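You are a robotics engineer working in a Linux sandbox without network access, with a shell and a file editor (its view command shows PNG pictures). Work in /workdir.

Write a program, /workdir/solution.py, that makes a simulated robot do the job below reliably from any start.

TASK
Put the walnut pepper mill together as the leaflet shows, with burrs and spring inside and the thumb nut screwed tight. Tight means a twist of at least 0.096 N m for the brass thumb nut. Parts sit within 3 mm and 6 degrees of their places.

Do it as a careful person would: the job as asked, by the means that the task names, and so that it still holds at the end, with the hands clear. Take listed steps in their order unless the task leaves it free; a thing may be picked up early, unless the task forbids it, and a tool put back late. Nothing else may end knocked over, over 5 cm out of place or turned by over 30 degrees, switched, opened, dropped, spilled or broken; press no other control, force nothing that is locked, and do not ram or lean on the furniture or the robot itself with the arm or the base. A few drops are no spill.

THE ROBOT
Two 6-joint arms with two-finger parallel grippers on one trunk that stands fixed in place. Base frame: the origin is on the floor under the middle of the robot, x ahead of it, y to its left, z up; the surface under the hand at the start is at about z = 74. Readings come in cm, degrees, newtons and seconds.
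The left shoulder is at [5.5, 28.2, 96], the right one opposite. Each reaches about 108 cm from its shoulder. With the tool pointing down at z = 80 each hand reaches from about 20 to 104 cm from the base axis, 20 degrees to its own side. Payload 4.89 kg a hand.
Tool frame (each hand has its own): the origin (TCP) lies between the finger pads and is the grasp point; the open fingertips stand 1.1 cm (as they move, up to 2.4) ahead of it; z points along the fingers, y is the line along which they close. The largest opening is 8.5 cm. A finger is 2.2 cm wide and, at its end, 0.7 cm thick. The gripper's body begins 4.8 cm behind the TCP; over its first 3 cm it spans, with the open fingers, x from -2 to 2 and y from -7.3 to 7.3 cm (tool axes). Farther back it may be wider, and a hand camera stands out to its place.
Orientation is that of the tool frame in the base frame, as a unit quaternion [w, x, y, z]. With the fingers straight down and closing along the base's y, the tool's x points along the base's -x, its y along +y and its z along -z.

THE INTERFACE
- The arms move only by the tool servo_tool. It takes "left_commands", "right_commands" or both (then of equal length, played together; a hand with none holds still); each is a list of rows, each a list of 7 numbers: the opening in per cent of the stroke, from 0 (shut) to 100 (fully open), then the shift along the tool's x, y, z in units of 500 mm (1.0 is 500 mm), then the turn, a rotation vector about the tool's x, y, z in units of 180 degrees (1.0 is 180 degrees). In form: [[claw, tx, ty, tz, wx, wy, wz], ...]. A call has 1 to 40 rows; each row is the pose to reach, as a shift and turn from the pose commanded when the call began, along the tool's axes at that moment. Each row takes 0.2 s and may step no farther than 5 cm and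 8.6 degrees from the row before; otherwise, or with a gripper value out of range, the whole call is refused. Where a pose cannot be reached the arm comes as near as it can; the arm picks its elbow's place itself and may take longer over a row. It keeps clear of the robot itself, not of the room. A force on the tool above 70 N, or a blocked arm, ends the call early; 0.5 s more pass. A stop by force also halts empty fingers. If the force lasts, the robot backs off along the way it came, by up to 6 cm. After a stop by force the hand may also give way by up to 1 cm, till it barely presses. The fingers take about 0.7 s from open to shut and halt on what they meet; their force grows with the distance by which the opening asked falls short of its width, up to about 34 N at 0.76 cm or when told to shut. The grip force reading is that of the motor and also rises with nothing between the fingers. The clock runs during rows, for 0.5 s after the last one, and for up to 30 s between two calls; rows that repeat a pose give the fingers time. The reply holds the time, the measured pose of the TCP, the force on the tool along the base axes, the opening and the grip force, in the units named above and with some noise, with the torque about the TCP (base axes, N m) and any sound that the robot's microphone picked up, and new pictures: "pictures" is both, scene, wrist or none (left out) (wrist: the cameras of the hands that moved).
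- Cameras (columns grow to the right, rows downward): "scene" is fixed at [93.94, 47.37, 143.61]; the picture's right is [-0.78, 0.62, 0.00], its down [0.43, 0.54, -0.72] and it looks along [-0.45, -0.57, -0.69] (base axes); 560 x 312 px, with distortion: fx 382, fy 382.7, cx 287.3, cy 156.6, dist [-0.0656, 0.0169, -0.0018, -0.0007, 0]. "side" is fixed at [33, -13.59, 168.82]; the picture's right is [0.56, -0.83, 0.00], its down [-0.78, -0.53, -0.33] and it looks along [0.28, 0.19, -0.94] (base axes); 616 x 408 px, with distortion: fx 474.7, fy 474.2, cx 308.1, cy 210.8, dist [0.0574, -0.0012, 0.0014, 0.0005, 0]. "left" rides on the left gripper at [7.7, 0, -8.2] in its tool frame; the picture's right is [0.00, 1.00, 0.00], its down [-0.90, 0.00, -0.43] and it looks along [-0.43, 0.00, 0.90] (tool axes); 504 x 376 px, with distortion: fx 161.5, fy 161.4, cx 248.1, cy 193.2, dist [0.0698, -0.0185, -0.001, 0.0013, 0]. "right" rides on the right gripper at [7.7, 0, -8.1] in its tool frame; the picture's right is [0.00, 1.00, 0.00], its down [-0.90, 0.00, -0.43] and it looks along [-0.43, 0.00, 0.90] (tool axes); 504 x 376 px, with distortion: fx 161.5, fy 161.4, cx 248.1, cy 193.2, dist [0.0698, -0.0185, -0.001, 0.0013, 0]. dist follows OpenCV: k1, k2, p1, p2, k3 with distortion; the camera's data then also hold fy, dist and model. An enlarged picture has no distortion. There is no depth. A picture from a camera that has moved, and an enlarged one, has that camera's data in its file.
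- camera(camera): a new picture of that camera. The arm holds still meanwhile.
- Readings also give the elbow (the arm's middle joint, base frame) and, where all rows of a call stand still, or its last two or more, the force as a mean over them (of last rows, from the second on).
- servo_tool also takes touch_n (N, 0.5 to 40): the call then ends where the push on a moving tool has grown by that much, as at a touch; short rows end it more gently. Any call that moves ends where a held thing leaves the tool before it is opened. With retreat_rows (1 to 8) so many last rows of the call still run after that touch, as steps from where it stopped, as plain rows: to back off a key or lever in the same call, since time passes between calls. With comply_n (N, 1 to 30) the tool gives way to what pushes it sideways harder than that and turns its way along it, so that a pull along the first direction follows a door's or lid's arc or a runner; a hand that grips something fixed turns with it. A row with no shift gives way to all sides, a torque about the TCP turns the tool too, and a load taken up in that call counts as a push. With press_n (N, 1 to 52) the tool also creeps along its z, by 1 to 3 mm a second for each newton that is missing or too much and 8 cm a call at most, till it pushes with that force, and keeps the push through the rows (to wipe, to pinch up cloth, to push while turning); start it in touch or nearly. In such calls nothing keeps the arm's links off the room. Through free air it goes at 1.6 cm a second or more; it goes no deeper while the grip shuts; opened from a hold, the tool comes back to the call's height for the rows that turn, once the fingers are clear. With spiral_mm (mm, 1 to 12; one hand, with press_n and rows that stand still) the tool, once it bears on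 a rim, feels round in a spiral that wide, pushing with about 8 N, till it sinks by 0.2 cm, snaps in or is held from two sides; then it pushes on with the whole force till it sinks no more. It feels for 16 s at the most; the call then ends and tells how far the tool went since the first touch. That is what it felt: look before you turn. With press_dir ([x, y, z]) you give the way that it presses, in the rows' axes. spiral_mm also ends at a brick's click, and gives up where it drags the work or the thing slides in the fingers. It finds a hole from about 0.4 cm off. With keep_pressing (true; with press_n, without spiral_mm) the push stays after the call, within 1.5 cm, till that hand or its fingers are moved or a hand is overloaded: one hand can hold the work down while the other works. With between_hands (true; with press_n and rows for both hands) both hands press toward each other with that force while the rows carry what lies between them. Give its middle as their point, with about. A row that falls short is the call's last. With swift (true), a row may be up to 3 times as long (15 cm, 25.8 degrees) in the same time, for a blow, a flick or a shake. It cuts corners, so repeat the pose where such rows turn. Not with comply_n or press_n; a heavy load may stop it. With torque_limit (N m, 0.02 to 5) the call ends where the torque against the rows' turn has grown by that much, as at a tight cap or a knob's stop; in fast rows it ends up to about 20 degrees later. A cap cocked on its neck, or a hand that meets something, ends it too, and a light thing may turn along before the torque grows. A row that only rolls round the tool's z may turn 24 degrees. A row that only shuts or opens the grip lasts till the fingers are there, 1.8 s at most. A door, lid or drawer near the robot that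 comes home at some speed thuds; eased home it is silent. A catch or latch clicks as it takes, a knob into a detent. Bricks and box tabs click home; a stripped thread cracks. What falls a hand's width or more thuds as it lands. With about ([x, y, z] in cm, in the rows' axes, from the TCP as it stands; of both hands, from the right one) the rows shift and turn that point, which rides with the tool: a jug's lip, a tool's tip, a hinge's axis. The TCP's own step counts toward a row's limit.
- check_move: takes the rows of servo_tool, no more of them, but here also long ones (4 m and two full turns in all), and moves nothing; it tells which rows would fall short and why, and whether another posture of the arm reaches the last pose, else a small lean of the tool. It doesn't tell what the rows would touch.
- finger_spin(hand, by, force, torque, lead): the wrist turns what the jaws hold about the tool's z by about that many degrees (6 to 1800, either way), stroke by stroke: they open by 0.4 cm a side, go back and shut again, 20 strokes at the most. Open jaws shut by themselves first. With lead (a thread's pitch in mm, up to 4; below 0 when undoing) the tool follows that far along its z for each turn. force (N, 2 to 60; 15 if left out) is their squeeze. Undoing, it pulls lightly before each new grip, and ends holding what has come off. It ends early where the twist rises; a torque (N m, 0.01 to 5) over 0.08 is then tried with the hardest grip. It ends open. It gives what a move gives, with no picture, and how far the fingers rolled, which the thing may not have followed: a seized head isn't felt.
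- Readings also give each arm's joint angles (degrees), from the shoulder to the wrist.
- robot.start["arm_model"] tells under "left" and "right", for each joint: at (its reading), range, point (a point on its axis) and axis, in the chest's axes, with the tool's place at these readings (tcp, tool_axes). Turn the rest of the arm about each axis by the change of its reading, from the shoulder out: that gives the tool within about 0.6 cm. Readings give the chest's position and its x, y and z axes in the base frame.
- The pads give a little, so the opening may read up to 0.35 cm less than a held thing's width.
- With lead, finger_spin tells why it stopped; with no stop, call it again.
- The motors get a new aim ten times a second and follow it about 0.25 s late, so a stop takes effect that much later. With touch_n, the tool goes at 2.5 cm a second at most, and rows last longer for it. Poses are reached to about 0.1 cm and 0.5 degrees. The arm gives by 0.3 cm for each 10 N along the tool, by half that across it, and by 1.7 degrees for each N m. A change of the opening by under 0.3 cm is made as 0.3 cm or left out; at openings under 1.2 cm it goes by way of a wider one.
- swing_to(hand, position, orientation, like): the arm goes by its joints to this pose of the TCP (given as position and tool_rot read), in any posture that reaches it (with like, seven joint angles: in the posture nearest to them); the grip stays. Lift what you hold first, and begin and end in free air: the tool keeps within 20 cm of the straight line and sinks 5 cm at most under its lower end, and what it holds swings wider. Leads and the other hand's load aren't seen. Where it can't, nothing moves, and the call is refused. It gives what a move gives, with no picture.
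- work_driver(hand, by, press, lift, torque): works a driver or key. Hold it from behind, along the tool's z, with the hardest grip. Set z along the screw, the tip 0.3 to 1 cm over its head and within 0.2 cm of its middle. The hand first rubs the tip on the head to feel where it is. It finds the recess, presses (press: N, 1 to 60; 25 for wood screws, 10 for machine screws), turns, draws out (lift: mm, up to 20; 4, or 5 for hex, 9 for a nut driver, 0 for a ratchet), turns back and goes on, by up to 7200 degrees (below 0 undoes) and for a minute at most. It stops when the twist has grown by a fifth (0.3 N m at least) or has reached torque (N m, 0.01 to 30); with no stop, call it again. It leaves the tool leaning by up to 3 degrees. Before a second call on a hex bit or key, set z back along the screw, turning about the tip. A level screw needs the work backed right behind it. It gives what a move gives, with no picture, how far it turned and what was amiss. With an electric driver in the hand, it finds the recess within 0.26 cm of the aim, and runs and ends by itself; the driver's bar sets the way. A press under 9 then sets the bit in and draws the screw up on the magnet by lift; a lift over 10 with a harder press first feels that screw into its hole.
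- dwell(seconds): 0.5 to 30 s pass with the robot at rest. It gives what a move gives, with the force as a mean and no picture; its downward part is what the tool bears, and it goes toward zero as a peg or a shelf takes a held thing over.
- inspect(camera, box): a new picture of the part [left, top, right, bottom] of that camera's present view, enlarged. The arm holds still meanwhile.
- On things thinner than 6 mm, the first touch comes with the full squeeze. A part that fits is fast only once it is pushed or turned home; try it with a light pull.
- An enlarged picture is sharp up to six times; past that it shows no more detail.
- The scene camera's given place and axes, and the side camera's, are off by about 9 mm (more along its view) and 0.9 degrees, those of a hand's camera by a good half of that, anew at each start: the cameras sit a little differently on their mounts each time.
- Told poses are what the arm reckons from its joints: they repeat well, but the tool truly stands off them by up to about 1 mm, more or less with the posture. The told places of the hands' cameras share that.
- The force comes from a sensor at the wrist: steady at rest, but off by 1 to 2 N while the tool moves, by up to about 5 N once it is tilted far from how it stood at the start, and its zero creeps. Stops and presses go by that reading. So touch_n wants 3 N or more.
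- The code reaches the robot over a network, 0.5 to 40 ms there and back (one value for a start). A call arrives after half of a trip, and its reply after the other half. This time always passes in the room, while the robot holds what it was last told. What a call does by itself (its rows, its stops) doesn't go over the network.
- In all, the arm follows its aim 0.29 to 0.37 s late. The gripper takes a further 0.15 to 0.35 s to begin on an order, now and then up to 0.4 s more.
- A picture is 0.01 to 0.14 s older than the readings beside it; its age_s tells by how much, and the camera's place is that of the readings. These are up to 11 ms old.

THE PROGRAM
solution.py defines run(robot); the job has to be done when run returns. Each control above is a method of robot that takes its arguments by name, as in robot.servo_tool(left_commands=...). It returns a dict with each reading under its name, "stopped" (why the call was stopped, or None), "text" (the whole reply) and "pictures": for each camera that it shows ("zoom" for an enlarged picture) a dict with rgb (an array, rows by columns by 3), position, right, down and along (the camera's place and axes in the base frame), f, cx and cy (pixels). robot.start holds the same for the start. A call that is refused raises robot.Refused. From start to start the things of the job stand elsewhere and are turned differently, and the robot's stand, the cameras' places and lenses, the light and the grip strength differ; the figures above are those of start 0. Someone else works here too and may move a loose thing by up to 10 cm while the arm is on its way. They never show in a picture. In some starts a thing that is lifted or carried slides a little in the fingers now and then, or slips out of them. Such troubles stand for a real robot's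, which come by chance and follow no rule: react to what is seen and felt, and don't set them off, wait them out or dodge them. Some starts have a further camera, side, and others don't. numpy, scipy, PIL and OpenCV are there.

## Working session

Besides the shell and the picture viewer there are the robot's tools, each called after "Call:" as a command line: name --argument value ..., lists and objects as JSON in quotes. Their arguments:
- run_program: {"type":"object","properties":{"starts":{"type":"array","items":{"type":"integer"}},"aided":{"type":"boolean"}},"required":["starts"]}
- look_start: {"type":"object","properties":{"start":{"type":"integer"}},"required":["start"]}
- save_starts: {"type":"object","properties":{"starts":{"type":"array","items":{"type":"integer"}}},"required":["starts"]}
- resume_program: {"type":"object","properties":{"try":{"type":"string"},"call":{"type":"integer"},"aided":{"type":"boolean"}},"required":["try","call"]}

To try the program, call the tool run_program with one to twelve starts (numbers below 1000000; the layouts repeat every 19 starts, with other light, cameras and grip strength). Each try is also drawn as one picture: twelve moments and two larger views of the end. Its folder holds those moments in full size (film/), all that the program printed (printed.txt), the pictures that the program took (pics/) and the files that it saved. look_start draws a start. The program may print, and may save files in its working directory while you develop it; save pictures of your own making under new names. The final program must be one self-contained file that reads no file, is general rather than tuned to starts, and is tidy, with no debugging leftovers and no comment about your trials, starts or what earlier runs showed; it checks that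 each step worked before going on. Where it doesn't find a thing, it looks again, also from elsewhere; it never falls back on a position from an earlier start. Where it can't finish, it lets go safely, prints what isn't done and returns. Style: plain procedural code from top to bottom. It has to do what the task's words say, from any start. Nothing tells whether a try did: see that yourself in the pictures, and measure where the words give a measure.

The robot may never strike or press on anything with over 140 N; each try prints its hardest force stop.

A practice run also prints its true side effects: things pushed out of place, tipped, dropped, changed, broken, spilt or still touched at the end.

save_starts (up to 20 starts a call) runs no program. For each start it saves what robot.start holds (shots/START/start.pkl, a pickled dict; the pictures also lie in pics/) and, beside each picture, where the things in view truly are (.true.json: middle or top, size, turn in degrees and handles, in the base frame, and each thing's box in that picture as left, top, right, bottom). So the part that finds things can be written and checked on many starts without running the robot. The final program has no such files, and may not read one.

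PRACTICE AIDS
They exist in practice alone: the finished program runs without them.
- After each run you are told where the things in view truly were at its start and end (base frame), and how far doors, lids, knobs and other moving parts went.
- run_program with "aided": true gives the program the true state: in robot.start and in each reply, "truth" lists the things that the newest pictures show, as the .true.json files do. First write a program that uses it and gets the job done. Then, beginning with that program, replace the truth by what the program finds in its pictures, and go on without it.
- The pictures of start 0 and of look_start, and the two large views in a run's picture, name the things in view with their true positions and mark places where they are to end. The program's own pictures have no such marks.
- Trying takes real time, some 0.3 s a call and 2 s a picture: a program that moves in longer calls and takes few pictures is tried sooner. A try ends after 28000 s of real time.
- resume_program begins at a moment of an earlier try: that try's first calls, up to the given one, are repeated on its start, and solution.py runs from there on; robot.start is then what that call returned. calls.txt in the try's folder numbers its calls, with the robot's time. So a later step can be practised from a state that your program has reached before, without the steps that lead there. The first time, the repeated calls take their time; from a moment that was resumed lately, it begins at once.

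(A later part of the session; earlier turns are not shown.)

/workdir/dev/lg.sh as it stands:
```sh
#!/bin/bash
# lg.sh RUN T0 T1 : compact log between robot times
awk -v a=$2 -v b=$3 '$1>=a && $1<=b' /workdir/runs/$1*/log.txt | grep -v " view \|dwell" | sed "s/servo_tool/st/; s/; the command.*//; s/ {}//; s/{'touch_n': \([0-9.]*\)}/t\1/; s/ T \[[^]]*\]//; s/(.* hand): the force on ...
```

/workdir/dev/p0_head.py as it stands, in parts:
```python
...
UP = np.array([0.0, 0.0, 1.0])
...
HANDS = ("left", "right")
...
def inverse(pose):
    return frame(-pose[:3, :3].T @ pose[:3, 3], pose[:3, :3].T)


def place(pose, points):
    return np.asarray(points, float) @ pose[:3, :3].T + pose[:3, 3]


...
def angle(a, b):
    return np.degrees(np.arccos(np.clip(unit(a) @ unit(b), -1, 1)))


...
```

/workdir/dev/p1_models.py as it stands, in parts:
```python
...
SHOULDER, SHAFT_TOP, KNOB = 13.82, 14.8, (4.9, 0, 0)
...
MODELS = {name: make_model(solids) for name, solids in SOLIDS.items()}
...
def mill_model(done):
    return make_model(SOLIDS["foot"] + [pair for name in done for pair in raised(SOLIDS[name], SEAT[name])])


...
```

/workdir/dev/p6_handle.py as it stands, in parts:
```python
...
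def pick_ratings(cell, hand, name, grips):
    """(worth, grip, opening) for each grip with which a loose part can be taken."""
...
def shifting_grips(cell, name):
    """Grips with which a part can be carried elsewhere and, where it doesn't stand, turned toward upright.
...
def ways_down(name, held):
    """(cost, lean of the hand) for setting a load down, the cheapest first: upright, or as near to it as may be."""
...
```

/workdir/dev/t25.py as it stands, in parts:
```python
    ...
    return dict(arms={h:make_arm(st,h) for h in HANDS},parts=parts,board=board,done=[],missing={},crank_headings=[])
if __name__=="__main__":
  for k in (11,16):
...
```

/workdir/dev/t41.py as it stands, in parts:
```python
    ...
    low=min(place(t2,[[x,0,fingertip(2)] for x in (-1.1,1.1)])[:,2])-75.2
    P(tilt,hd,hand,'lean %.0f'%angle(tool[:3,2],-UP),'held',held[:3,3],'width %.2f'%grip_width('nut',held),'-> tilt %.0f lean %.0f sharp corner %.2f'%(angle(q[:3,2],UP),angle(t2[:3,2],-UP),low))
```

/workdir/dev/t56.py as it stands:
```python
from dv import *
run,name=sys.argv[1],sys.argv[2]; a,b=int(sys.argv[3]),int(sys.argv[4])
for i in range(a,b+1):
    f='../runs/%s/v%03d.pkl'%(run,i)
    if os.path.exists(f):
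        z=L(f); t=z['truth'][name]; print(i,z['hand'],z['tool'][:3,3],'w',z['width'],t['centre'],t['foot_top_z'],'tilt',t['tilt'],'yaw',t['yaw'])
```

Call:
run_program --starts '[77,119,87,89,83,86,94,78,79,80,84,85]' --aided true

```text
start 77: the program ran to its end; ended at 855 s after 321 calls; force stops 0; side effects: none; picture: runs/029_start77/film.png
truly, at the start (base frame, cm): mill foot middle [70.8, 15.9, 82.6], turned 173.0 degrees; white cone burr middle [50.0, 13.2, 76.0], turned -64.0 degrees; grey ring burr middle [43.4, 0.5, 74.9], turned 37.0 degrees; steel spring middle [62.9, -1.6, 76.4], turned 87.0 degrees; walnut barrel middle [65.9, 26.1, 79.6], turned 100.0 degrees; brass bearing disc middle [69.3, 2.4, 75.7], turned -41.0 degrees; walnut mill head middle [61.3, -22.9, 76.4], turned -17.0 degrees; brass crank middle [55.0, 8.0, 76.3], turned -33.0 degrees; brass thumb nut middle [43.4, 12.1, 74.9], turned -17.0 degrees; grey plastic board middle [60.9, 4.5, 74.6], turned -90.0 degrees; pepper mill leaflet middle [87.4, 0.3, 87.3], turned -90.0 degrees
truly, at the end (base frame, cm): mill foot middle [53.9, -1.4, 82.6], turned -34.0 degrees; white cone burr middle [53.9, -1.4, 77.4], turned -35.0 degrees; grey ring burr middle [53.9, -1.4, 77.5], turned -104.0 degrees; steel spring middle [53.9, -1.5, 79.4], turned 130.0 degrees; walnut barrel middle [53.9, -1.4, 81.0], turned 57.0 degrees; brass bearing disc middle [53.8, -1.3, 85.3], turned -68.0 degrees; walnut mill head middle [53.9, -1.3, 87.0], turned 14.0 degrees; brass crank middle [52.6, -3.4, 89.3], turned -125.0 degrees; brass thumb nut middle [53.9, -1.4, 90.1], turned -46.0 degrees; herb rub tin middle [33.8, 66.5, 75.2], turned -79.0 degrees; brown gift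 box right inner wall middle [34.5, 75.8, 74.1], turned to -0.0 degrees (shut 90.0, open 0.0)
truly, parts that move: brown gift box right inner wall turns from 90 (shut) to 0 (open) degrees: -0 at the start, -0 to -0 on the way, -0 at the end
824 #308 the nut stands a twist of 0.20 N m
855 #321 the mill is put together

start 119: the program ran to its end; ended at 1077 s after 451 calls; force stops 0; side effects: none; picture: runs/029_start119/film.png
truly, at the start (base frame, cm): mill foot middle [73.9, 13.2, 82.6], turned 138.0 degrees; white cone burr middle [59.0, -7.0, 76.0], turned -144.0 degrees; grey ring burr middle [50.1, -11.1, 74.9], turned -14.0 degrees; steel spring middle [73.3, -4.9, 76.4], turned 161.0 degrees; walnut barrel middle [65.8, 22.8, 79.6], turned 13.0 degrees; brass bearing disc middle [72.9, -28.0, 75.7], turned 5.0 degrees; walnut mill head middle [64.9, -21.7, 76.4], turned -101.0 degrees; brass crank middle [50.1, 7.5, 75.9], turned -163.0 degrees; brass thumb nut middle [48.2, -16.2, 74.9], turned -82.0 degrees; grey plastic board middle [65.8, -3.8, 74.6], turned -90.0 degrees
truly, at the end (base frame, cm): mill foot middle [62.8, 2.4, 82.6], turned -70.0 degrees; white cone burr middle [62.8, 2.5, 77.4], turned 20.0 degrees; grey ring burr middle [62.8, 2.5, 77.5], turned -55.0 degrees; steel spring middle [62.8, 2.5, 79.4], turned 179.0 degrees; walnut barrel middle [62.8, 2.5, 81.0], turned -11.0 degrees; brass bearing disc middle [62.8, 2.4, 85.3], turned 59.0 degrees; walnut mill head middle [62.9, 2.5, 87.0], turned -66.0 degrees; brass crank middle [62.0, 4.7, 89.3], turned 108.0 degrees; brass thumb nut middle [62.8, 2.4, 90.1], turned -107.0 degrees; herb rub tin middle [38.8, 61.5, 75.2], turned -79.0 degrees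; brown gift box right inner wall middle [39.5, 70.8, 74.1], turned to -0.0 degrees (shut 90.0, open 0.0); brown gift box right wall top middle [39.5, 73.8, 74.1], turned to -0.0 degrees (shut 90.0, open 0.0); brown gift box right outer wall middle [39.5, 76.9, 74.1], turned to -0.0 degrees (shut 90.0, open 0.0); brown gift box right back ear middle [47.3, 77.8, 74.1], turned to 0.0 degrees (shut 90.0, open 0.0)
truly, parts that move: brown gift box right inner wall turns from 90 (shut) to 0 (open) degrees: -0 at the start, -0 to -0 on the way, -0 at the end; brown gift box right wall top turns from 90 (shut) to 0 (open) degrees: -0 at the start, -0 to -0 on the way, -0 at the end; brown gift box right outer wall turns from 90 (shut) to 0 (open) degrees: -0 at the start, -0 to -0 on the way, -0 at the end; brown gift box right back ear turns from 90 (shut) to 0 (open) degrees: 0 at the start, 0 to 0 on the way, 0 at the end
1045 #438 the nut stands a twist of 0.20 N m
1077 #451 the mill is put together

start 87: the program ran to its end; ended at 976 s after 382 calls; force stops 0; side effects: none; picture: runs/029_start87/film.png
truly, at the start (base frame, cm): mill foot middle [84.1, 18.8, 82.6], turned -72.0 degrees; white cone burr middle [60.3, -6.9, 74.9], turned -79.0 degrees; grey ring burr middle [60.2, 7.1, 75.5], turned -56.0 degrees; steel spring middle [89.6, -10.2, 76.4], turned 11.0 degrees; walnut barrel middle [73.5, 27.5, 79.6], turned 123.0 degrees; brass bearing disc middle [78.4, 3.7, 75.7], turned 24.0 degrees; walnut mill head middle [81.5, -17.9, 76.4], turned -56.0 degrees; brass crank middle [65.1, -21.2, 76.3], turned -175.0 degrees; brass thumb nut middle [66.6, 0.7, 76.1], turned 119.0 degrees; grey plastic board middle [75.8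, 3.0, 74.6], turned -90.0 degrees
truly, at the end (base frame, cm): mill foot middle [68.8, -9.0, 82.6], turned 95.0 degrees; white cone burr middle [68.7, -9.0, 77.4], turned -176.0 degrees; grey ring burr middle [68.7, -9.0, 77.5], turned -90.0 degrees; steel spring middle [68.7, -9.0, 79.4], turned 114.0 degrees; walnut barrel middle [68.7, -9.0, 81.0], turned 82.0 degrees; brass bearing disc middle [68.7, -9.0, 85.3], turned -17.0 degrees; walnut mill head middle [68.7, -9.0, 87.0], turned -62.0 degrees; brass crank middle [71.2, -8.8, 89.3], turned 4.0 degrees; brass thumb nut middle [68.8, -9.0, 90.1], turned 77.0 degrees; herb rub tin middle [48.8, 66.5, 75.2], turned -79.0 degrees; brown gift box right inner wall middle [49.5, 75.8, 74.1], turned to -0.0 degrees (shut 90.0, open 0.0)
truly, parts that move: brown gift box right inner wall turns from 90 (shut) to 0 (open) degrees: -0 at the start, -0 to -0 on the way, -0 at the end
945 #369 the nut stands a twist of 0.23 N m
976 #382 the mill is put together

start 89: the program ran to its end; ended at 983 s after 363 calls; force stops 0; side effects: none; picture: runs/029_start89/film.png
truly, at the start (base frame, cm): mill foot middle [83.2, 11.7, 82.6], turned 102.0 degrees; white cone burr middle [65.8, 12.4, 76.0], turned 35.0 degrees; grey ring burr middle [59.6, 10.3, 74.9], turned -33.0 degrees; steel spring middle [74.3, 6.3, 76.4], turned -49.0 degrees; walnut barrel middle [66.9, 20.8, 79.6], turned -176.0 degrees; brass bearing disc middle [85.5, -7.2, 75.7], turned 108.0 degrees; walnut mill head middle [75.1, -10.6, 76.4], turned 174.0 degrees; brass crank middle [63.9, 1.0, 76.3], turned -153.0 degrees; brass thumb nut middle [59.2, -8.4, 74.9], turned 23.0 degrees; grey plastic board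 middle [75.8, -2.0, 74.6], turned -90.0 degrees; herb rub tin middle [48.8, 61.5, 75.2], turned -79.0 degrees
truly, at the end (base frame, cm): mill foot middle [66.8, -6.0, 82.6], turned -88.0 degrees; white cone burr middle [66.8, -6.0, 77.4], turned -87.0 degrees; grey ring burr middle [66.8, -6.0, 77.5], turned 102.0 degrees; steel spring middle [66.7, -6.1, 79.4], turned -58.0 degrees; walnut barrel middle [66.8, -6.1, 81.0], turned 152.0 degrees; brass bearing disc middle [66.8, -6.1, 85.3], turned 105.0 degrees; walnut mill head middle [66.8, -6.0, 87.0], turned 172.0 degrees; brass crank middle [69.2, -6.0, 89.3], turned 0.0 degrees; brass thumb nut middle [66.8, -6.0, 90.1], turned 57.0 degrees; herb rub tin middle [48.8, 61.5, 75.2], turned -79.0 degrees; brown gift box right inner wall middle [49.5, 70.8, 74.1], turned to -0.0 degrees (shut 90.0, open 0.0); brown gift box right wall top middle [49.5, 73.8, 74.1], turned to -0.0 degrees (shut 90.0, open 0.0); brown gift box right outer wall middle [49.5, 76.9, 74.1], turned to -0.0 degrees (shut 90.0, open 0.0); brown gift box right front ear middle [41.7, 77.8, 74.1], turned to -0.0 degrees (shut 90.0, open 0.0)
truly, parts that move: brown gift box right inner wall turns from 90 (shut) to 0 (open) degrees: -0 at the start, -0 to -0 on the way, -0 at the end; brown gift box right wall top turns from 90 (shut) to 0 (open) degrees: -0 at the start, -0 to -0 on the way, -0 at the end; brown gift box right outer wall turns from 90 (shut) to 0 (open) degrees: -0 at the start, -0 to -0 on the way, -0 at the end; brown gift box right front ear turns from 90 (shut) to 0 (open) degrees: -0 at the start, -0 to -0 on the way, -0 at the end
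163 #53 the cone is not where it was seen
953 #350 the nut stands a twist of 0.20 N m
983 #363 the mill is put together

start 83: the program ran to its end; ended at 1359 s after 567 calls; force stops 0; side effects: none; picture: runs/029_start83/film.png
truly, at the start (base frame, cm): mill foot middle [76.2, 4.6, 82.6], turned 22.0 degrees; white cone burr middle [49.8, -13.1, 74.8], turned -70.0 degrees; grey ring burr middle [58.7, -8.6, 76.1], turned -114.0 degrees; steel spring middle [78.2, -10.8, 76.4], turned 86.0 degrees; walnut barrel middle [59.8, 10.9, 79.6], turned 165.0 degrees; brass bearing disc middle [76.7, -28.6, 75.7], turned -76.0 degrees; walnut mill head middle [71.0, -5.7, 76.4], turned -170.0 degrees; brass crank middle [57.3, -21.7, 76.3], turned 0.0 degrees; brass thumb nut middle [50.1, -0.9, 74.9], turned -71.0 degrees; grey plastic board middle [65.8, -12.0, 74.6], turned -90.0 degrees; pepper mill leaflet middle [91.4, -14.2, 87.3], turned -90.0 degrees; herb rub tin middle [38.8, 51.5, 75.2], turned -79.0 degrees
truly, at the end (base frame, cm): mill foot middle [63.5, 1.1, 82.6], turned -31.0 degrees; white cone burr middle [63.5, 1.1, 77.4], turned 151.0 degrees; grey ring burr middle [63.5, 1.0, 77.5], turned 80.0 degrees; steel spring middle [63.5, 1.1, 79.4], turned 162.0 degrees; walnut barrel middle [63.5, 1.1, 81.0], turned 77.0 degrees; brass bearing disc middle [63.5, 1.1, 85.3], turned 135.0 degrees; walnut mill head middle [63.4, 1.1, 87.0], turned 116.0 degrees; brass crank middle [62.3, -1.0, 89.3], turned -121.0 degrees; brass thumb nut middle [63.5, 1.1, 90.1], turned -13.0 degrees; herb rub tin middle [38.8, 51.5, 75.2], turned -79.0 degrees; brown gift box right inner wall middle [39.5, 60.8, 74.1], turned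 to -0.0 degrees (shut 90.0, open 0.0); brown gift box right wall top middle [39.5, 63.8, 74.1], turned to -0.0 degrees (shut 90.0, open 0.0); brown gift box right back ear middle [47.3, 67.8, 74.1], turned to 0.0 degrees (shut 90.0, open 0.0); brown gift box right outer wall middle [39.5, 66.9, 74.1], turned to -0.0 degrees (shut 90.0, open 0.0); brown gift box right lid wing middle [55.2, 68.8, 74.1], turned to 0.0 degrees (shut 90.0, open 0.0); brown gift box right front ear middle [31.7, 67.8, 74.1], turned to -0.0 degrees (shut 90.0, open 0.0)
truly, parts that move: brown gift box right inner wall turns from 90 (shut) to 0 (open) degrees: -0 at the start, -0 to -0 on the way, -0 at the end; brown gift box right wall top turns from 90 (shut) to 0 (open) degrees: -0 at the start, -0 to -0 on the way, -0 at the end; brown gift box right back ear turns from 90 (shut) to 0 (open) degrees: 0 at the start, 0 to 0 on the way, 0 at the end; brown gift box right outer wall turns from 90 (shut) to 0 (open) degrees: -0 at the start, -0 to -0 on the way, -0 at the end; brown gift box right lid wing turns from 90 (shut) to 0 (open) degrees: 0 at the start, 0 to 0 on the way, 0 at the end; brown gift box right front ear turns from 90 (shut) to 0 (open) degrees: -0 at the start, -0 to -0 on the way, -0 at the end
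613 #273 the nut has slipped out of the fingers
699 #306 the nut is not where it was seen
1326 #554 the nut stands a twist of 0.17 N m
1359 #567 the mill is put together

start 86: the program ran to its end; ended at 830 s after 330 calls; force stops 0; side effects: none; picture: runs/029_start86/film.png
truly, at the start (base frame, cm): mill foot middle [56.8, -29.7, 82.6], turned -94.0 degrees; white cone burr middle [53.0, -4.8, 76.0], turned 108.0 degrees; grey ring burr middle [44.4, 5.3, 74.9], turned 30.0 degrees; steel spring middle [65.6, -2.1, 76.4], turned -2.0 degrees; walnut barrel middle [59.1, 25.8, 79.6], turned 130.0 degrees; brass bearing disc middle [70.6, -29.2, 75.7], turned -90.0 degrees; walnut mill head middle [64.6, -9.6, 76.4], turned -38.0 degrees; brass crank middle [46.6, -26.0, 76.3], turned -177.0 degrees; brass thumb nut middle [55.2, -20.8, 76.1], turned 119.0 degrees; grey plastic board middle [60.8, -2.0, 74.6], turned -90.0 degrees; pepper mill leaflet middle [87.4, 1.7, 87.3], turned -90.0 degrees
truly, at the end (base frame, cm): mill foot middle [62.1, 6.4, 82.6], turned -131.0 degrees; white cone burr middle [62.1, 6.4, 77.4], turned 142.0 degrees; grey ring burr middle [62.2, 6.3, 77.5], turned 34.0 degrees; steel spring middle [62.1, 6.2, 79.4], turned -91.0 degrees; walnut barrel middle [62.1, 6.3, 81.0], turned 113.0 degrees; brass bearing disc middle [62.1, 6.3, 85.3], turned -54.0 degrees; walnut mill head middle [62.1, 6.3, 87.0], turned -19.0 degrees; brass crank middle [60.3, 7.9, 89.3], turned 139.0 degrees; brass thumb nut middle [62.1, 6.4, 90.1], turned 154.0 degrees; herb rub tin middle [33.8, 61.5, 75.2], turned -79.0 degrees
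truly, parts that move: brown gift box right inner wall turns from 90 (shut) to 0 (open) degrees: -0 at the start, -0 to -0 on the way, -0 at the end; brown gift box right wall top turns from 90 (shut) to 0 (open) degrees: -0 at the start, -0 to -0 on the way, -0 at the end; brown gift box right back ear turns from 90 (shut) to 0 (open) degrees: 0 at the start, 0 to 0 on the way, 0 at the end
797 #317 the nut stands a twist of 0.20 N m
830 #330 the mill is put together

start 94: the program ran to its end; ended at 1845 s after 646 calls; force stops 0; side effects: none; picture: runs/029_start94/film.png
truly, at the start (base frame, cm): mill foot middle [69.2, 7.9, 82.6], turned -57.0 degrees; white cone burr middle [43.7, 0.1, 74.8], turned -139.0 degrees; grey ring burr middle [55.6, 2.6, 76.1], turned 93.0 degrees; steel spring middle [73.6, -16.1, 76.4], turned -178.0 degrees; walnut barrel middle [40.5, 5.9, 76.7], turned -90.0 degrees; brass bearing disc middle [71.0, -2.3, 75.7], turned 113.0 degrees; walnut mill head middle [65.3, -13.6, 76.4], turned -73.0 degrees; brass crank middle [52.5, -36.6, 75.1], turned 159.0 degrees; brass thumb nut middle [51.9, -11.1, 76.1], turned -32.0 degrees; grey plastic board middle [60.8, -7.0, 74.6], turned -90.0 degrees; pepper mill leaflet middle [87.6, -2.9, 87.3], turned -88.0 degrees
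truly, at the end (base frame, cm): mill foot middle [69.3, 7.9, 82.6], turned -56.0 degrees; white cone burr middle [69.3, 7.9, 77.4], turned -149.0 degrees; grey ring burr middle [69.3, 7.9, 77.5], turned 23.0 degrees; steel spring middle [69.4, 8.0, 79.4], turned -127.0 degrees; walnut barrel middle [69.3, 7.9, 81.0], turned 36.0 degrees; brass bearing disc middle [69.2, 8.0, 85.3], turned 131.0 degrees; walnut mill head middle [69.4, 7.9, 87.0], turned -15.0 degrees; brass crank middle [67.2, 6.6, 89.3], turned -149.0 degrees; brass thumb nut middle [69.3, 7.9, 90.1], turned 1.0 degrees; herb rub tin middle [33.8, 56.5, 75.2], turned -79.0 degrees; brown gift box right inner wall middle [34.5, 65.8, 74.1], turned to -0.0 degrees (shut 90.0, open 0.0); brown gift box right wall top middle [34.5, 68.8, 74.1], turned to -0.0 degrees (shut 90.0, open 0.0); brown gift box right back ear middle [42.3, 72.8, 74.1], turned to 0.0 degrees (shut 90.0, open 0.0); brown gift box right lid wing middle [50.2, 73.8, 74.1], turned to 0.0 degrees (shut 90.0, open 0.0); brown gift box right outer wall middle [34.5, 71.9, 74.1], turned to -0.0 degrees (shut 90.0, open 0.0)
truly, parts that move: brown gift box right inner wall turns from 90 (shut) to 0 (open) degrees: -0 at the start, -0 to -0 on the way, -0 at the end; brown gift box right wall top turns from 90 (shut) to 0 (open) degrees: -0 at the start, -0 to -0 on the way, -0 at the end; brown gift box right back ear turns from 90 (shut) to 0 (open) degrees: 0 at the start, 0 to 0 on the way, 0 at the end; brown gift box right lid wing turns from 90 (shut) to 0 (open) degrees: 0 at the start, 0 to 0 on the way, 0 at the end; brown gift box right outer wall turns from 90 (shut) to 0 (open) degrees: -0 at the start, -0 to -0 on the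 way, -0 at the end
238 #103 the spring is not where it was seen
405 #166 the barrel is not in the fingers as it should be
408 #168 the barrel has slipped out of the fingers
685 #283 the head has slipped out of the fingers
858 #347 the crank has slipped out of the fingers
967 #378 the crank is not where it should be
1078 #411 the crank is not where it should be
1191 #444 the crank is not where it should be
1301 #477 the crank is not where it should be
1812 #633 the nut stands a twist of 0.20 N m
1845 #646 the mill is put together

start 78: the program ran to its end; ended at 921 s after 421 calls; force stops 0; side effects: none; picture: runs/029_start78/film.png
truly, at the start (base frame, cm): mill foot middle [66.6, 17.9, 82.6], turned 52.0 degrees; white cone burr middle [58.7, 18.5, 76.0], turned 18.0 degrees; grey ring burr middle [55.0, 13.8, 75.5], turned 126.0 degrees; steel spring middle [75.9, 15.6, 76.4], turned 28.0 degrees; walnut barrel middle [70.2, 31.3, 79.6], turned -100.0 degrees; brass bearing disc middle [79.3, 5.8, 75.7], turned 90.0 degrees; walnut mill head middle [70.3, -5.9, 76.4], turned 146.0 degrees; brass crank middle [60.4, -12.3, 76.3], turned -158.0 degrees; brass thumb nut middle [56.7, 5.7, 76.1], turned -28.0 degrees; grey plastic board middle [70.5, 9.6, 74.6], turned -90.0 degrees
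truly, at the end (base frame, cm): mill foot middle [66.6, 17.9, 82.6], turned 53.0 degrees; white cone burr middle [66.5, 17.8, 77.4], turned -37.0 degrees; grey ring burr middle [66.5, 17.9, 77.5], turned 125.0 degrees; steel spring middle [66.5, 17.9, 79.4], turned -53.0 degrees; walnut barrel middle [66.6, 17.9, 81.0], turned -109.0 degrees; brass bearing disc middle [66.6, 17.9, 85.3], turned 95.0 degrees; walnut mill head middle [66.6, 17.8, 87.0], turned 167.0 degrees; brass crank middle [64.7, 19.3, 89.3], turned 142.0 degrees; brass thumb nut middle [66.6, 17.9, 90.1], turned 10.0 degrees; herb rub tin middle [43.8, 71.5, 75.2], turned -79.0 degrees
892 #408 the nut stands a twist of 0.18 N m
922 #421 the mill is put together

start 79: the program ran to its end; ended at 1098 s after 471 calls; force stops 0; side effects: none; picture: runs/029_start79/film.png
truly, at the start (base frame, cm): mill foot middle [61.7, -18.6, 82.6], turned -38.0 degrees; white cone burr middle [60.6, -5.9, 76.0], turned 178.0 degrees; grey ring burr middle [50.6, -13.4, 75.6], turned -123.0 degrees; steel spring middle [76.8, -19.6, 76.4], turned -38.0 degrees; walnut barrel middle [73.6, 13.9, 79.6], turned -13.0 degrees; brass bearing disc middle [71.0, -17.8, 75.7], turned 133.0 degrees; walnut mill head middle [76.8, -9.1, 76.4], turned 102.0 degrees; brass crank middle [54.9, -6.6, 76.3], turned 93.0 degrees; brass thumb nut middle [50.5, -3.0, 74.9], turned 4.0 degrees; grey plastic board middle [65.8, -12.0, 74.6], turned -90.0 degrees
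truly, at the end (base frame, cm): mill foot middle [61.8, -18.6, 82.6], turned -41.0 degrees; white cone burr middle [61.8, -18.6, 77.4], turned -130.0 degrees; grey ring burr middle [61.8, -18.6, 77.5], turned 78.0 degrees; steel spring middle [61.9, -18.6, 79.4], turned -152.0 degrees; walnut barrel middle [61.8, -18.5, 81.0], turned 115.0 degrees; brass bearing disc middle [61.8, -18.6, 85.3], turned -173.0 degrees; walnut mill head middle [61.8, -18.5, 87.0], turned 94.0 degrees; brass crank middle [63.6, -20.1, 89.3], turned -41.0 degrees; brass thumb nut middle [61.8, -18.6, 90.1], turned 10.0 degrees; herb rub tin middle [38.8, 51.5, 75.2], turned -79.0 degrees; brown gift box right inner wall middle [39.5, 60.8, 74.1], turned to -0.0 degrees (shut 90.0, open 0.0); brown gift box right wall top middle [39.5, 63.8, 74.1], turned to -0.0 degrees (shut 90.0, open 0.0); brown gift box right back ear middle [47.2, 67.8, 74.1], turned to 0.0 degrees (shut 90.0, open 0.0); brown gift box right outer wall middle [39.5, 66.9, 74.1], turned to -0.0 degrees (shut 90.0, open 0.0); brown gift box right lid wing middle [55.2, 68.8, 74.1], turned to 0.0 degrees (shut 90.0, open 0.0); brown gift box right front ear middle [31.7, 67.8, 74.1], turned to -0.0 degrees (shut 90.0, open 0.0)
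truly, parts that move: brown gift box right inner wall turns from 90 (shut) to 0 (open) degrees: -0 at the start, -0 to -0 on the way, -0 at the end; brown gift box right wall top turns from 90 (shut) to 0 (open) degrees: -0 at the start, -0 to -0 on the way, -0 at the end; brown gift box right back ear turns from 90 (shut) to 0 (open) degrees: 0 at the start, 0 to 0 on the way, 0 at the end; brown gift box right outer wall turns from 90 (shut) to 0 (open) degrees: -0 at the start, -0 to -0 on the way, -0 at the end; brown gift box right lid wing turns from 90 (shut) to 0 (open) degrees: 0 at the start, 0 to 0 on the way, 0 at the end; brown gift box right front ear turns from 90 (shut) to 0 (open) degrees: -0 at the start, -0 to -0 on the way, -0 at the end
225 #89 the ring has slipped out of the fingers
1069 #458 the nut stands a twist of 0.18 N m
1098 #471 the mill is put together

start 80: the program ran to its end; ended at 810 s after 320 calls; force stops 0; side effects: none; picture: runs/029_start80/film.png
truly, at the start (base frame, cm): mill foot middle [61.3, 1.3, 82.6], turned -90.0 degrees; white cone burr middle [55.6, -1.1, 76.0], turned 1.0 degrees; grey ring burr middle [53.7, 3.4, 76.1], turned 138.0 degrees; steel spring middle [77.2, -16.1, 76.4], turned 28.0 degrees; walnut barrel middle [66.0, 25.7, 79.6], turned 151.0 degrees; brass bearing disc middle [74.6, 5.1, 75.7], turned -112.0 degrees; walnut mill head middle [64.8, -16.3, 76.4], turned 177.0 degrees; brass crank middle [49.7, -8.9, 75.9], turned -125.0 degrees; brass thumb nut middle [55.8, -16.3, 76.1], turned 65.0 degrees; grey plastic board middle [64.8, 1.3, 74.6], turned -90.0 degrees; pepper mill leaflet middle [93.0, 1.1, 87.3], turned -89.0 degrees
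truly, at the end (base frame, cm): mill foot middle [61.2, 1.3, 82.6], turned -88.0 degrees; white cone burr middle [61.2, 1.3, 77.4], turned 3.0 degrees; grey ring burr middle [61.2, 1.4, 77.5], turned -71.0 degrees; steel spring middle [61.2, 1.4, 79.4], turned -149.0 degrees; walnut barrel middle [61.2, 1.4, 81.0], turned 122.0 degrees; brass bearing disc middle [61.2, 1.3, 85.3], turned -124.0 degrees; walnut mill head middle [61.2, 1.3, 87.0], turned -179.0 degrees; brass crank middle [61.1, 3.7, 89.3], turned 92.0 degrees; brass thumb nut middle [61.2, 1.3, 90.1], turned 86.0 degrees; herb rub tin middle [38.8, 61.5, 75.2], turned -79.0 degrees; brown gift box right inner wall middle [39.5, 70.8, 74.1], turned to -0.0 degrees (shut 90.0, open 0.0); brown gift box right wall top middle [39.5, 73.8, 74.1], turned to -0.0 degrees (shut 90.0, open 0.0); brown gift box right outer wall middle [39.5, 76.9, 74.1], turned to -0.0 degrees (shut 90.0, open 0.0); brown gift box right back ear middle [47.3, 77.8, 74.1], turned to 0.0 degrees (shut 90.0, open 0.0)
truly, parts that move: brown gift box right inner wall turns from 90 (shut) to 0 (open) degrees: -0 at the start, -0 to -0 on the way, -0 at the end; brown gift box right wall top turns from 90 (shut) to 0 (open) degrees: -0 at the start, -0 to -0 on the way, -0 at the end; brown gift box right outer wall turns from 90 (shut) to 0 (open) degrees: -0 at the start, -0 to -0 on the way, -0 at the end; brown gift box right back ear turns from 90 (shut) to 0 (open) degrees: 0 at the start, 0 to 0 on the way, 0 at the end
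779 #307 the nut stands a twist of 0.26 N m
810 #320 the mill is put together

start 84: the program ran to its end; ended at 929 s after 423 calls; force stops 0; side effects: none; picture: runs/029_start84/film.png
truly, at the start (base frame, cm): mill foot middle [57.7, -2.4, 82.6], turned 165.0 degrees; white cone burr middle [48.9, 10.2, 76.0], turned 178.0 degrees; grey ring burr middle [49.4, 1.1, 76.1], turned 149.0 degrees; steel spring middle [69.5, -5.6, 76.4], turned 84.0 degrees; walnut barrel middle [57.9, 23.5, 79.6], turned 128.0 degrees; brass bearing disc middle [65.3, 10.6, 75.7], turned 68.0 degrees; walnut mill head middle [62.2, -21.0, 76.4], turned 57.0 degrees; brass crank middle [45.6, -11.9, 76.0], turned 155.0 degrees; brass thumb nut middle [44.2, 5.0, 74.9], turned 77.0 degrees; grey plastic board middle [60.8, 3.0, 74.6], turned -90.0 degrees
truly, at the end (base frame, cm): mill foot middle [57.7, -2.5, 82.6], turned 165.0 degrees; white cone burr middle [57.7, -2.5, 77.4], turned 75.0 degrees; grey ring burr middle [57.7, -2.4, 77.5], turned 48.0 degrees; steel spring middle [57.8, -2.5, 79.4], turned 156.0 degrees; walnut barrel middle [57.7, -2.5, 81.0], turned 85.0 degrees; brass bearing disc middle [57.7, -2.4, 85.3], turned 37.0 degrees; walnut mill head middle [57.7, -2.4, 87.0], turned 87.0 degrees; brass crank middle [57.0, -4.7, 89.3], turned -109.0 degrees; brass thumb nut middle [57.7, -2.5, 90.1], turned 29.0 degrees; herb rub tin middle [33.8, 66.5, 75.2], turned -79.0 degrees; brown gift box right inner wall middle [34.5, 75.8, 74.1], turned to -0.0 degrees (shut 90.0, open 0.0)
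truly, parts that move: brown gift box right inner wall turns from 90 (shut) to 0 (open) degrees: -0 at the start, -0 to -0 on the way, -0 at the end
898 #410 the nut stands a twist of 0.17 N m
929 #423 the mill is put together

start 85: the program ran to its end; ended at 840 s after 350 calls; force stops 0; side effects: none; picture: runs/029_start85/film.png
truly, at the start (base frame, cm): mill foot middle [66.1, -15.3, 82.6], turned -157.0 degrees; white cone burr middle [58.2, 12.8, 76.0], turned 68.0 degrees; grey ring burr middle [64.3, 14.0, 76.1], turned -90.0 degrees; steel spring middle [80.9, -20.0, 76.4], turned -21.0 degrees; walnut barrel middle [73.3, 22.8, 79.6], turned -17.0 degrees; brass bearing disc middle [78.8, -0.5, 75.7], turned -140.0 degrees; walnut mill head middle [80.9, -14.3, 76.4], turned -96.0 degrees; brass crank middle [55.7, -24.6, 76.0], turned 11.0 degrees; brass thumb nut middle [57.2, -8.9, 76.1], turned -122.0 degrees; grey plastic board middle [70.8, -2.0, 74.6], turned -90.0 degrees
truly, at the end (base frame, cm): mill foot middle [65.9, -15.3, 82.6], turned -157.0 degrees; white cone burr middle [65.9, -15.3, 77.4], turned -67.0 degrees; grey ring burr middle [65.9, -15.3, 77.5], turned 9.0 degrees; steel spring middle [65.9, -15.3, 79.4], turned -99.0 degrees; walnut barrel middle [65.9, -15.3, 81.0], turned 96.0 degrees; brass bearing disc middle [65.9, -15.3, 85.3], turned -148.0 degrees; walnut mill head middle [65.9, -15.3, 87.0], turned -99.0 degrees; brass crank middle [68.2, -14.4, 89.3], turned 22.0 degrees; brass thumb nut middle [65.9, -15.3, 90.1], turned 155.0 degrees; herb rub tin middle [43.8, 61.5, 75.2], turned -79.0 degrees; brown gift box right inner wall middle [44.5, 70.8, 74.1], turned to -0.0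 degrees (shut 90.0, open 0.0); brown gift box right wall top middle [44.5, 73.8, 74.1], turned to -0.0 degrees (shut 90.0, open 0.0); brown gift box right outer wall middle [44.5, 76.9, 74.1], turned to -0.0 degrees (shut 90.0, open 0.0); brown gift box right back ear middle [52.3, 77.8, 74.1], turned to 0.0 degrees (shut 90.0, open 0.0)
truly, parts that move: brown gift box right inner wall turns from 90 (shut) to 0 (open) degrees: -0 at the start, -0 to -0 on the way, -0 at the end; brown gift box right wall top turns from 90 (shut) to 0 (open) degrees: -0 at the start, -0 to -0 on the way, -0 at the end; brown gift box right outer wall turns from 90 (shut) to 0 (open) degrees: -0 at the start, -0 to -0 on the way, -0 at the end; brown gift box right back ear turns from 90 (shut) to 0 (open) degrees: 0 at the start, 0 to 0 on the way, 0 at the end
810 #337 the nut stands a twist of 0.21 N m
840 #350 the mill is put together
```

```bash
cd /workdir/dev; mkdir -p bak29; cp p[0-9]_*.py bak29/; ./lg.sh 029_start94 850 1500 170 | grep "rest\|PRINT\|t6\|shift\|w 0.0" | cut -c1-150; python t56.py 029_start94 crank 130 230 | awk '{k=$0; sub(/^.* w [0-9.]* /,"",k); if (k!=p) print; p=k}' | head -30
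```

```text
856.9 #346 st right 13 [68.64 -7.69 94.87] F [0.4, -0.4, 0.5] w 0.0 j7 95.6 stopped in row 8 (right hand): the held thing left the tool
858.4 PRINT the crank has slipped out of the fingers
862.1 #348 st right 15 [ 45.96 -45.98 105.14] F [-0.4, 0.4, 0.6] w 0.0 j7 -25.1  
948.3    rest crank [136] 0.57 [68.32 -7.43 76.17] z [-0.97  0.26 -0.02] yaw 75.0
957.6    rest crank [136, 137] 0.56 [68.32 -7.44 76.09] z [-0.96  0.27 -0.01] yaw 74.5
963.0 #376 st right 7 t6 [67.01 -2.02 77.6 ] F [0.8, -1.6, 0.2] w 8.0 j7 38.0  
967.4 PRINT the crank is not where it should be
1059.6    rest crank [152] 0.57 [68.35 -7.39 76.17] z [-0.97  0.26 -0.02] yaw 74.8
1068.6    rest crank [152, 153] 0.56 [68.34 -7.42 76.11] z [-0.96  0.27 -0.01] yaw 74.5
1073.8 #409 st right 6 t6 [67.   -1.98 77.62] F [0.5, -1.6, 0.7] w 8.0 j7 38.1  
1078.3 PRINT the crank is not where it should be
1171.9    rest crank [168] 0.56 [68.33 -7.4  76.16] z [-0.96  0.27 -0.01] yaw 74.5
1180.9    rest crank [168, 169] 0.59 [68.34 -7.42 76.1 ] z [-0.96  0.28 -0.01] yaw 74.0
1186.3 #442 st right 7 t6 [67.08 -1.93 77.62] F [0.6, -1.4, 0.4] w 8.05 j7 38.7  
1191.1 PRINT the crank is not where it should be
1282.0    rest crank [184] 0.57 [68.27 -7.36 76.15] z [-0.96  0.27 -0.02] yaw 74.1
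1291.0    rest crank [184, 185] 0.60 [68.29 -7.38 76.12] z [-0.96  0.28 -0.01] yaw 73.9
1296.4 #475 st right 7 t6 [67.   -1.89 77.57] F [0.6, -1.6, 0.8] w 8.05 j7 39.1  
1301.2 PRINT the crank is not where it should be
1395.3    rest crank [200] 0.57 [68.29 -7.35 76.14] z [-0.96  0.28 -0.02] yaw 73.6
1408.2    rest crank [200, 201] 0.56 [68.35 -7.4  76.07] z [-0.96  0.29  0.01] yaw 73.5
1413.5 #509 st right 6 t6 [68.05 -4.76 77.79] F [0.4, -0.5, 0.7] w 8.12 j7 39.7  
1442.3 == shift ['crank'] -> None
1461.1    rest crank [203] 0.75 [59.31 -7.83 75.2 ] z [-0.  0.  1.] yaw 14.6
1472.2    rest crank [203, 204] 0.68 [59.29 -7.79 75.19] z [-0.   -0.01  1.  ] yaw 14.8
1477.5 #527 st left 7 t6 [59.1  -7.78 77.98] F [0.4, 1.5, -1.6] w 3.35 j7 51.1  
136 right [66.774 -1.983 94.239] w 8.0 [67.9, -4.9, 76.0] [75.0, 77.0] tilt 90 yaw 75.0
138 right [79.301  2.955 94.195] w 1.52 [68.0, -4.9, 76.0] [75.0, 77.0] tilt 90 yaw 74.0
154 left [ 71.152  19.993 105.254] w 1.52 [68.0, -4.8, 76.0] [75.0, 77.0] tilt 90 yaw 74.0
186 left [ 71.193  20.025 105.265] w 1.48 [68.0, -4.8, 76.0] [75.0, 77.0] tilt 90 yaw 73.0
202 right [68.025 -4.73  80.304] w 6.45 [68.0, -4.8, 78.4] [77.4, 79.4] tilt 90 yaw 73.0
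203 left [59.191 -7.667 94.674] w 3.4 [61.7, -7.1, 76.3] [75.2, 77.4] tilt 0 yaw 15.0
205 left [59.078 -7.758 80.481] w 1.73 [61.7, -7.1, 78.8] [77.7, 79.9] tilt 0 yaw 13.0
206 left [68.815 -3.079 94.968] w 1.73 [66.7, -4.5, 93.3] [92.2, 94.5] tilt 1 yaw -148.0
207 left [59.223  5.477 94.909] w 1.73 [57.0, 4.1, 93.3] [92.2, 94.4] tilt 1 yaw -148.0
209 left [58.147  6.573 94.553] w 1.52 [67.3, 6.5, 89.3] [87.7, 90.9] tilt 9 yaw -146.0
217 left [ 71.043  20.262 105.122] w 1.55 [67.2, 6.6, 89.3] [88.2, 90.5] tilt 1 yaw -149.0
```

```bash
cd /workdir/dev; ./lg.sh 029_start94 960 970 170;  ./lg.sh 029_start94 1410 1445 170; ./lg.sh 029_start94 1490 1600 170 | grep -v "fit" | tail -32; cat > t57.py <<'EOF'
exec(open('t25.py').read().replace('__name__=="__main__"',"False"))
P=builtins.print
f=sorted(glob.glob('/workdir/runs/029_start94/ck_crank_*.pkl'),key=lambda f:int(f.split('_')[-1][:-4]))
P([x[-7:-4] for x in f]); cell,T=L(f[1]); MODELS['mill']=mill_model(cell['done'])
r=sorted([(w-1.5*ways_down('crank',h)[0][0],hand,h,o) for hand in HANDS for w,h,o in pick_ratings(cell,hand,'crank',shifting_grips(cell,'crank'))],key=lambda x:-x[0])
for w,hand,h,o in r[:12]:
    x,y,z=place(h,MODELS['crank']['edges'][:,:3]).T; m=(np.abs(x)<1)&(z>-1.4)&(z<2.2)
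    P('%.2f'%w,hand,'open %.1f'%o,'lean %.0f'%angle((cell['parts']['crank']@inverse(h))[:3,2],-UP),'span',y[m].min().round(2),y[m].max().round(2),'knob',place(h,KNOB+1.35*UP),ways_down('crank',h)[0], 'far pts z',z[m&(np.abs(y)>1)].min(initial=9).round(2))
EOF
python t57.py
```

```text
961.0 #375 st right 3 [67.03 -1.94 80.07] F [0.7, -1.6, 0.7] w 8.0 j7 38.1  
963.0 #376 st right 7 t6 [67.01 -2.02 77.6 ] F [0.8, -1.6, 0.2] w 8.0 j7 38.0  
965.1 #377 st right 3 [66.99 -1.95 77.77] F [0.5, -1.6, 3.8] w 1.4 j7 38.1  
967.4 #378 st right 3 [66.98 -1.96 77.6 ] F [0.9, -1.8, 0.6] w 8.05 j7 38.1  
967.4 PRINT the crank is not where it should be
1411.6 #508 st right 3 [68.1  -4.67 80.35] F [0.4, -0.6, 0.8] w 8.12 j7 39.7  
1413.5 #509 st right 6 t6 [68.05 -4.76 77.79] F [0.4, -0.5, 0.7] w 8.12 j7 39.7  
1415.8 #510 st right 3 [68.05 -4.75 77.81] F [0.6, -0.5, 0.8] w 6.45 j7 39.7  
1417.5 #511 st right 5 [68.05 -4.76 80.28] F [0.5, -0.8, 0.2] w 6.45 j7 39.7  
1417.5    fit ['crank'] [202] 0.69 [-0.32 -2.36  2.05] z [ 0.92  0.   -0.4 ] yaw 89.5
1417.5    fit ['crank'] [202] 0.70 [-0.32 -2.37  2.04] z [ 0.92  0.01 -0.39] yaw 90.0
1421.8 #513 st right 10 [68.04 -4.75 94.67] F [0.8, -0.6, -0.4] w 6.45 j7 39.7  
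1426.5 #514 st right 20 [61.93 -8.88 94.73] F [-0.4, -0.9, 0.3] w 6.45 j7 69.4  
1434.0 #515 st right 18 t10 [61.94 -8.87 78.09] F [-0.4, -1.0, 0.3] w 6.35 j7 69.3  
1437.2 #516 st right 17 t3.5 [61.95 -8.85 77.09] F [-1.1, -1.5, 1.2] w 6.35 j7 69.3 stopped in row 13 TOUCH
1439.1 #517 st right 3 [61.95 -8.85 77.09] F [-0.8, -1.4, 0.4] w 7.75 j7 69.3  
1442.3 #518 st right 13 [62.   -8.95 93.97] F [-0.1, -1.4, 0.0] w 7.75 j7 69.2  
1442.3 == shift ['crank'] -> None
1442.3 checkpoint crank 518
1442.3 == stands_well [] -> True
1519.7 #549 st left 3 [69.54  8.07 94.62] F [0.9, -0.1, 0.9] w 1.52 j7 -108.4  
1521.2 #550 st left 4 [58.11  6.64 94.62] F [1.8, -0.1, 1.9] w 1.52 j7 -101.7  
1523.0 #552 st left 5 [69.86 -4.13 94.62] F [1.2, -0.5, 1.3] w 1.52 j7 -99.2  
1523.0 == find_on_shaft ['left', 'crank'] -> 0.2852306444965613
1523.0 PRINT the crank is on
1523.0 checkpoint nut 553
1523.0 == stands_well [] -> True
1532.7 #554 st left 15 [ 51.4  -11.24  94.74] F [0.4, 0.3, -0.1] w 3.6 j7 -7.0  
1533.8 #555 st left 2 t10 [ 51.38 -11.25  94.64] F [0.2, 0.4, -0.1] w 3.6 j7 -7.2  
1533.8    rest nut [211] 0.90 [ 51.85 -11.05  75.2 ] z [-0.  0.  1.] yaw 0.2
1536.3 #557 st left 1 [ 51.46 -11.15  94.63] F [0.6, 0.3, 0.0] w 3.6 j7 -7.3  
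1542.4 #558 st left 15 t10 [ 51.36 -11.19  81.59] F [0.8, 0.7, 0.5] w 3.6 j7 -7.2  
1542.4    rest nut [211, 212] 0.74 [ 51.82 -11.07  75.19] z [-0.01  0.01  1.  ] yaw 1.4
1545.0 #560 st left 3 [ 51.37 -11.21  80.61] F [0.8, 0.2, 0.5] w 3.6 j7 -7.7  
1547.1 #561 st left 7 t6 [ 51.36 -11.21  78.13] F [0.7, 0.2, 0.4] w 3.6 j7 -7.6  
1548.7 #562 st left 3 [ 51.36 -11.2   78.15] F [0.4, 0.1, 0.9] w 1.95 j7 -7.7  
1550.4 #563 st left 5 [ 51.32 -11.21  80.62] F [0.6, 0.4, -0.7] w 1.95 j7 -7.6  
1553.6 #565 st left 10 [ 51.4  -11.14  95.34] F [0.8, 0.5, -0.2] w 1.95 j7 -7.7  
1557.7 #566 st left 17 [ 46.03  45.98 105.22] F [0.6, 0.1, -0.1] w 1.95 j7 -25.7  
1562.4 #567 st right 19 [69.37 -1.08 94.47] F [-0.6, -1.8, 0.1] w 8.53 j7 101.2  
1569.8 #568 st right 18 t10 [69.31 -0.99 78.08] F [0.0, -2.1, 0.5] w 8.53 j7 101.4  
1574.0 #569 st right 18 t6 [69.31  7.01 77.36] F [-0.2, -1.8, 0.2] w 8.53 j7 114.1  
1575.9 #570 st right 3 [69.31  7.01 77.36] F [-0.4, -1.7, 0.1] w 6.25 j7 114.1  
1578.2 #571 st right 3 [69.33  7.   77.39] F [-0.4, -1.8, 0.1] w 5.55 j7 114.1  
1582.5 #572 st left 13 [74.93 12.37 95.24] F [0.5, 0.2, 0.0] w 1.95 j7 -1.0  
1584.1 #574 st left 4 [72.32  1.7  95.26] F [0.5, 1.0, 0.0] w 1.95 j7 7.4  
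1587.1 #577 st left 3 [68.64  7.8  95.23] F [0.6, 0.2, 0.3] w 1.95 j7 4.8  
1588.4 #578 st left 3 [68.63  7.79 93.56] F [0.4, 0.4, 0.1] w 1.95 j7 4.8  
1589.7 #579 st left 3 [68.93  7.97 93.54] F [0.7, 0.4, -0.5] w 1.95 j7 4.6  
1593.1 #580 st left 14 t4 [68.97  7.95 92.56] F [1.9, 0.0, 0.7] w 1.95 j7 4.6 stopped in row 14 TOUCH
1593.1 == lower ['left', 13.95, 0.1] -> 14.316937168399889
1593.1 == thread ['left'] -> True
['333', '368', '401', '434', '467', '500', '518']
0.35 right open 8.0 lean 46 span -5.66 0.73 knob [0.174 0.    2.085] (np.float64(0.045), np.float64(45.0)) far pts z 1.85
0.34 left open 8.0 lean 46 span -5.66 0.73 knob [0.174 0.    2.085] (np.float64(0.045), np.float64(45.0)) far pts z 1.85
0.24 right open 8.0 lean 46 span -0.73 5.66 knob [-0.174  0.     2.085] (np.float64(0.045), np.float64(-45.0)) far pts z 1.85
0.21 right open 8.1 lean 36 span -5.74 0.73 knob [0.034 0.    2.087] (np.float64(0.055), np.float64(55.0)) far pts z 1.68
0.20 left open 8.1 lean 36 span -5.74 0.73 knob [0.034 0.    2.087] (np.float64(0.055), np.float64(55.0)) far pts z 1.68
0.11 right open 8.1 lean 36 span -0.73 5.74 knob [-0.034  0.     2.087] (np.float64(0.055), np.float64(-55.0)) far pts z 1.68
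-0.03 right open 8.1 lean 26 span -5.79 0.73 knob [-0.088  0.     2.03 ] (np.float64(0.1651213884426001), np.float64(60.0)) far pts z 1.45
-0.05 left open 8.1 lean 26 span -5.79 0.73 knob [-0.088  0.     2.03 ] (np.float64(0.1651213884426001), np.float64(60.0)) far pts z 1.45
-0.06 right open 7.3 lean 46 span -5.66 0.73 knob [0.174 0.    2.085] (np.float64(0.045), np.float64(45.0)) far pts z 1.85
-0.07 left open 7.3 lean 46 span -5.66 0.73 knob [0.174 0.    2.085] (np.float64(0.045), np.float64(45.0)) far pts z 1.85
-0.09 right open 7.4 lean 36 span -5.74 0.73 knob [0.034 0.    2.087] (np.float64(0.055), np.float64(55.0)) far pts z 1.68
-0.10 left open 7.4 lean 36 span -5.74 0.73 knob [0.034 0.    2.087] (np.float64(0.055), np.float64(55.0)) far pts z 1.68
```

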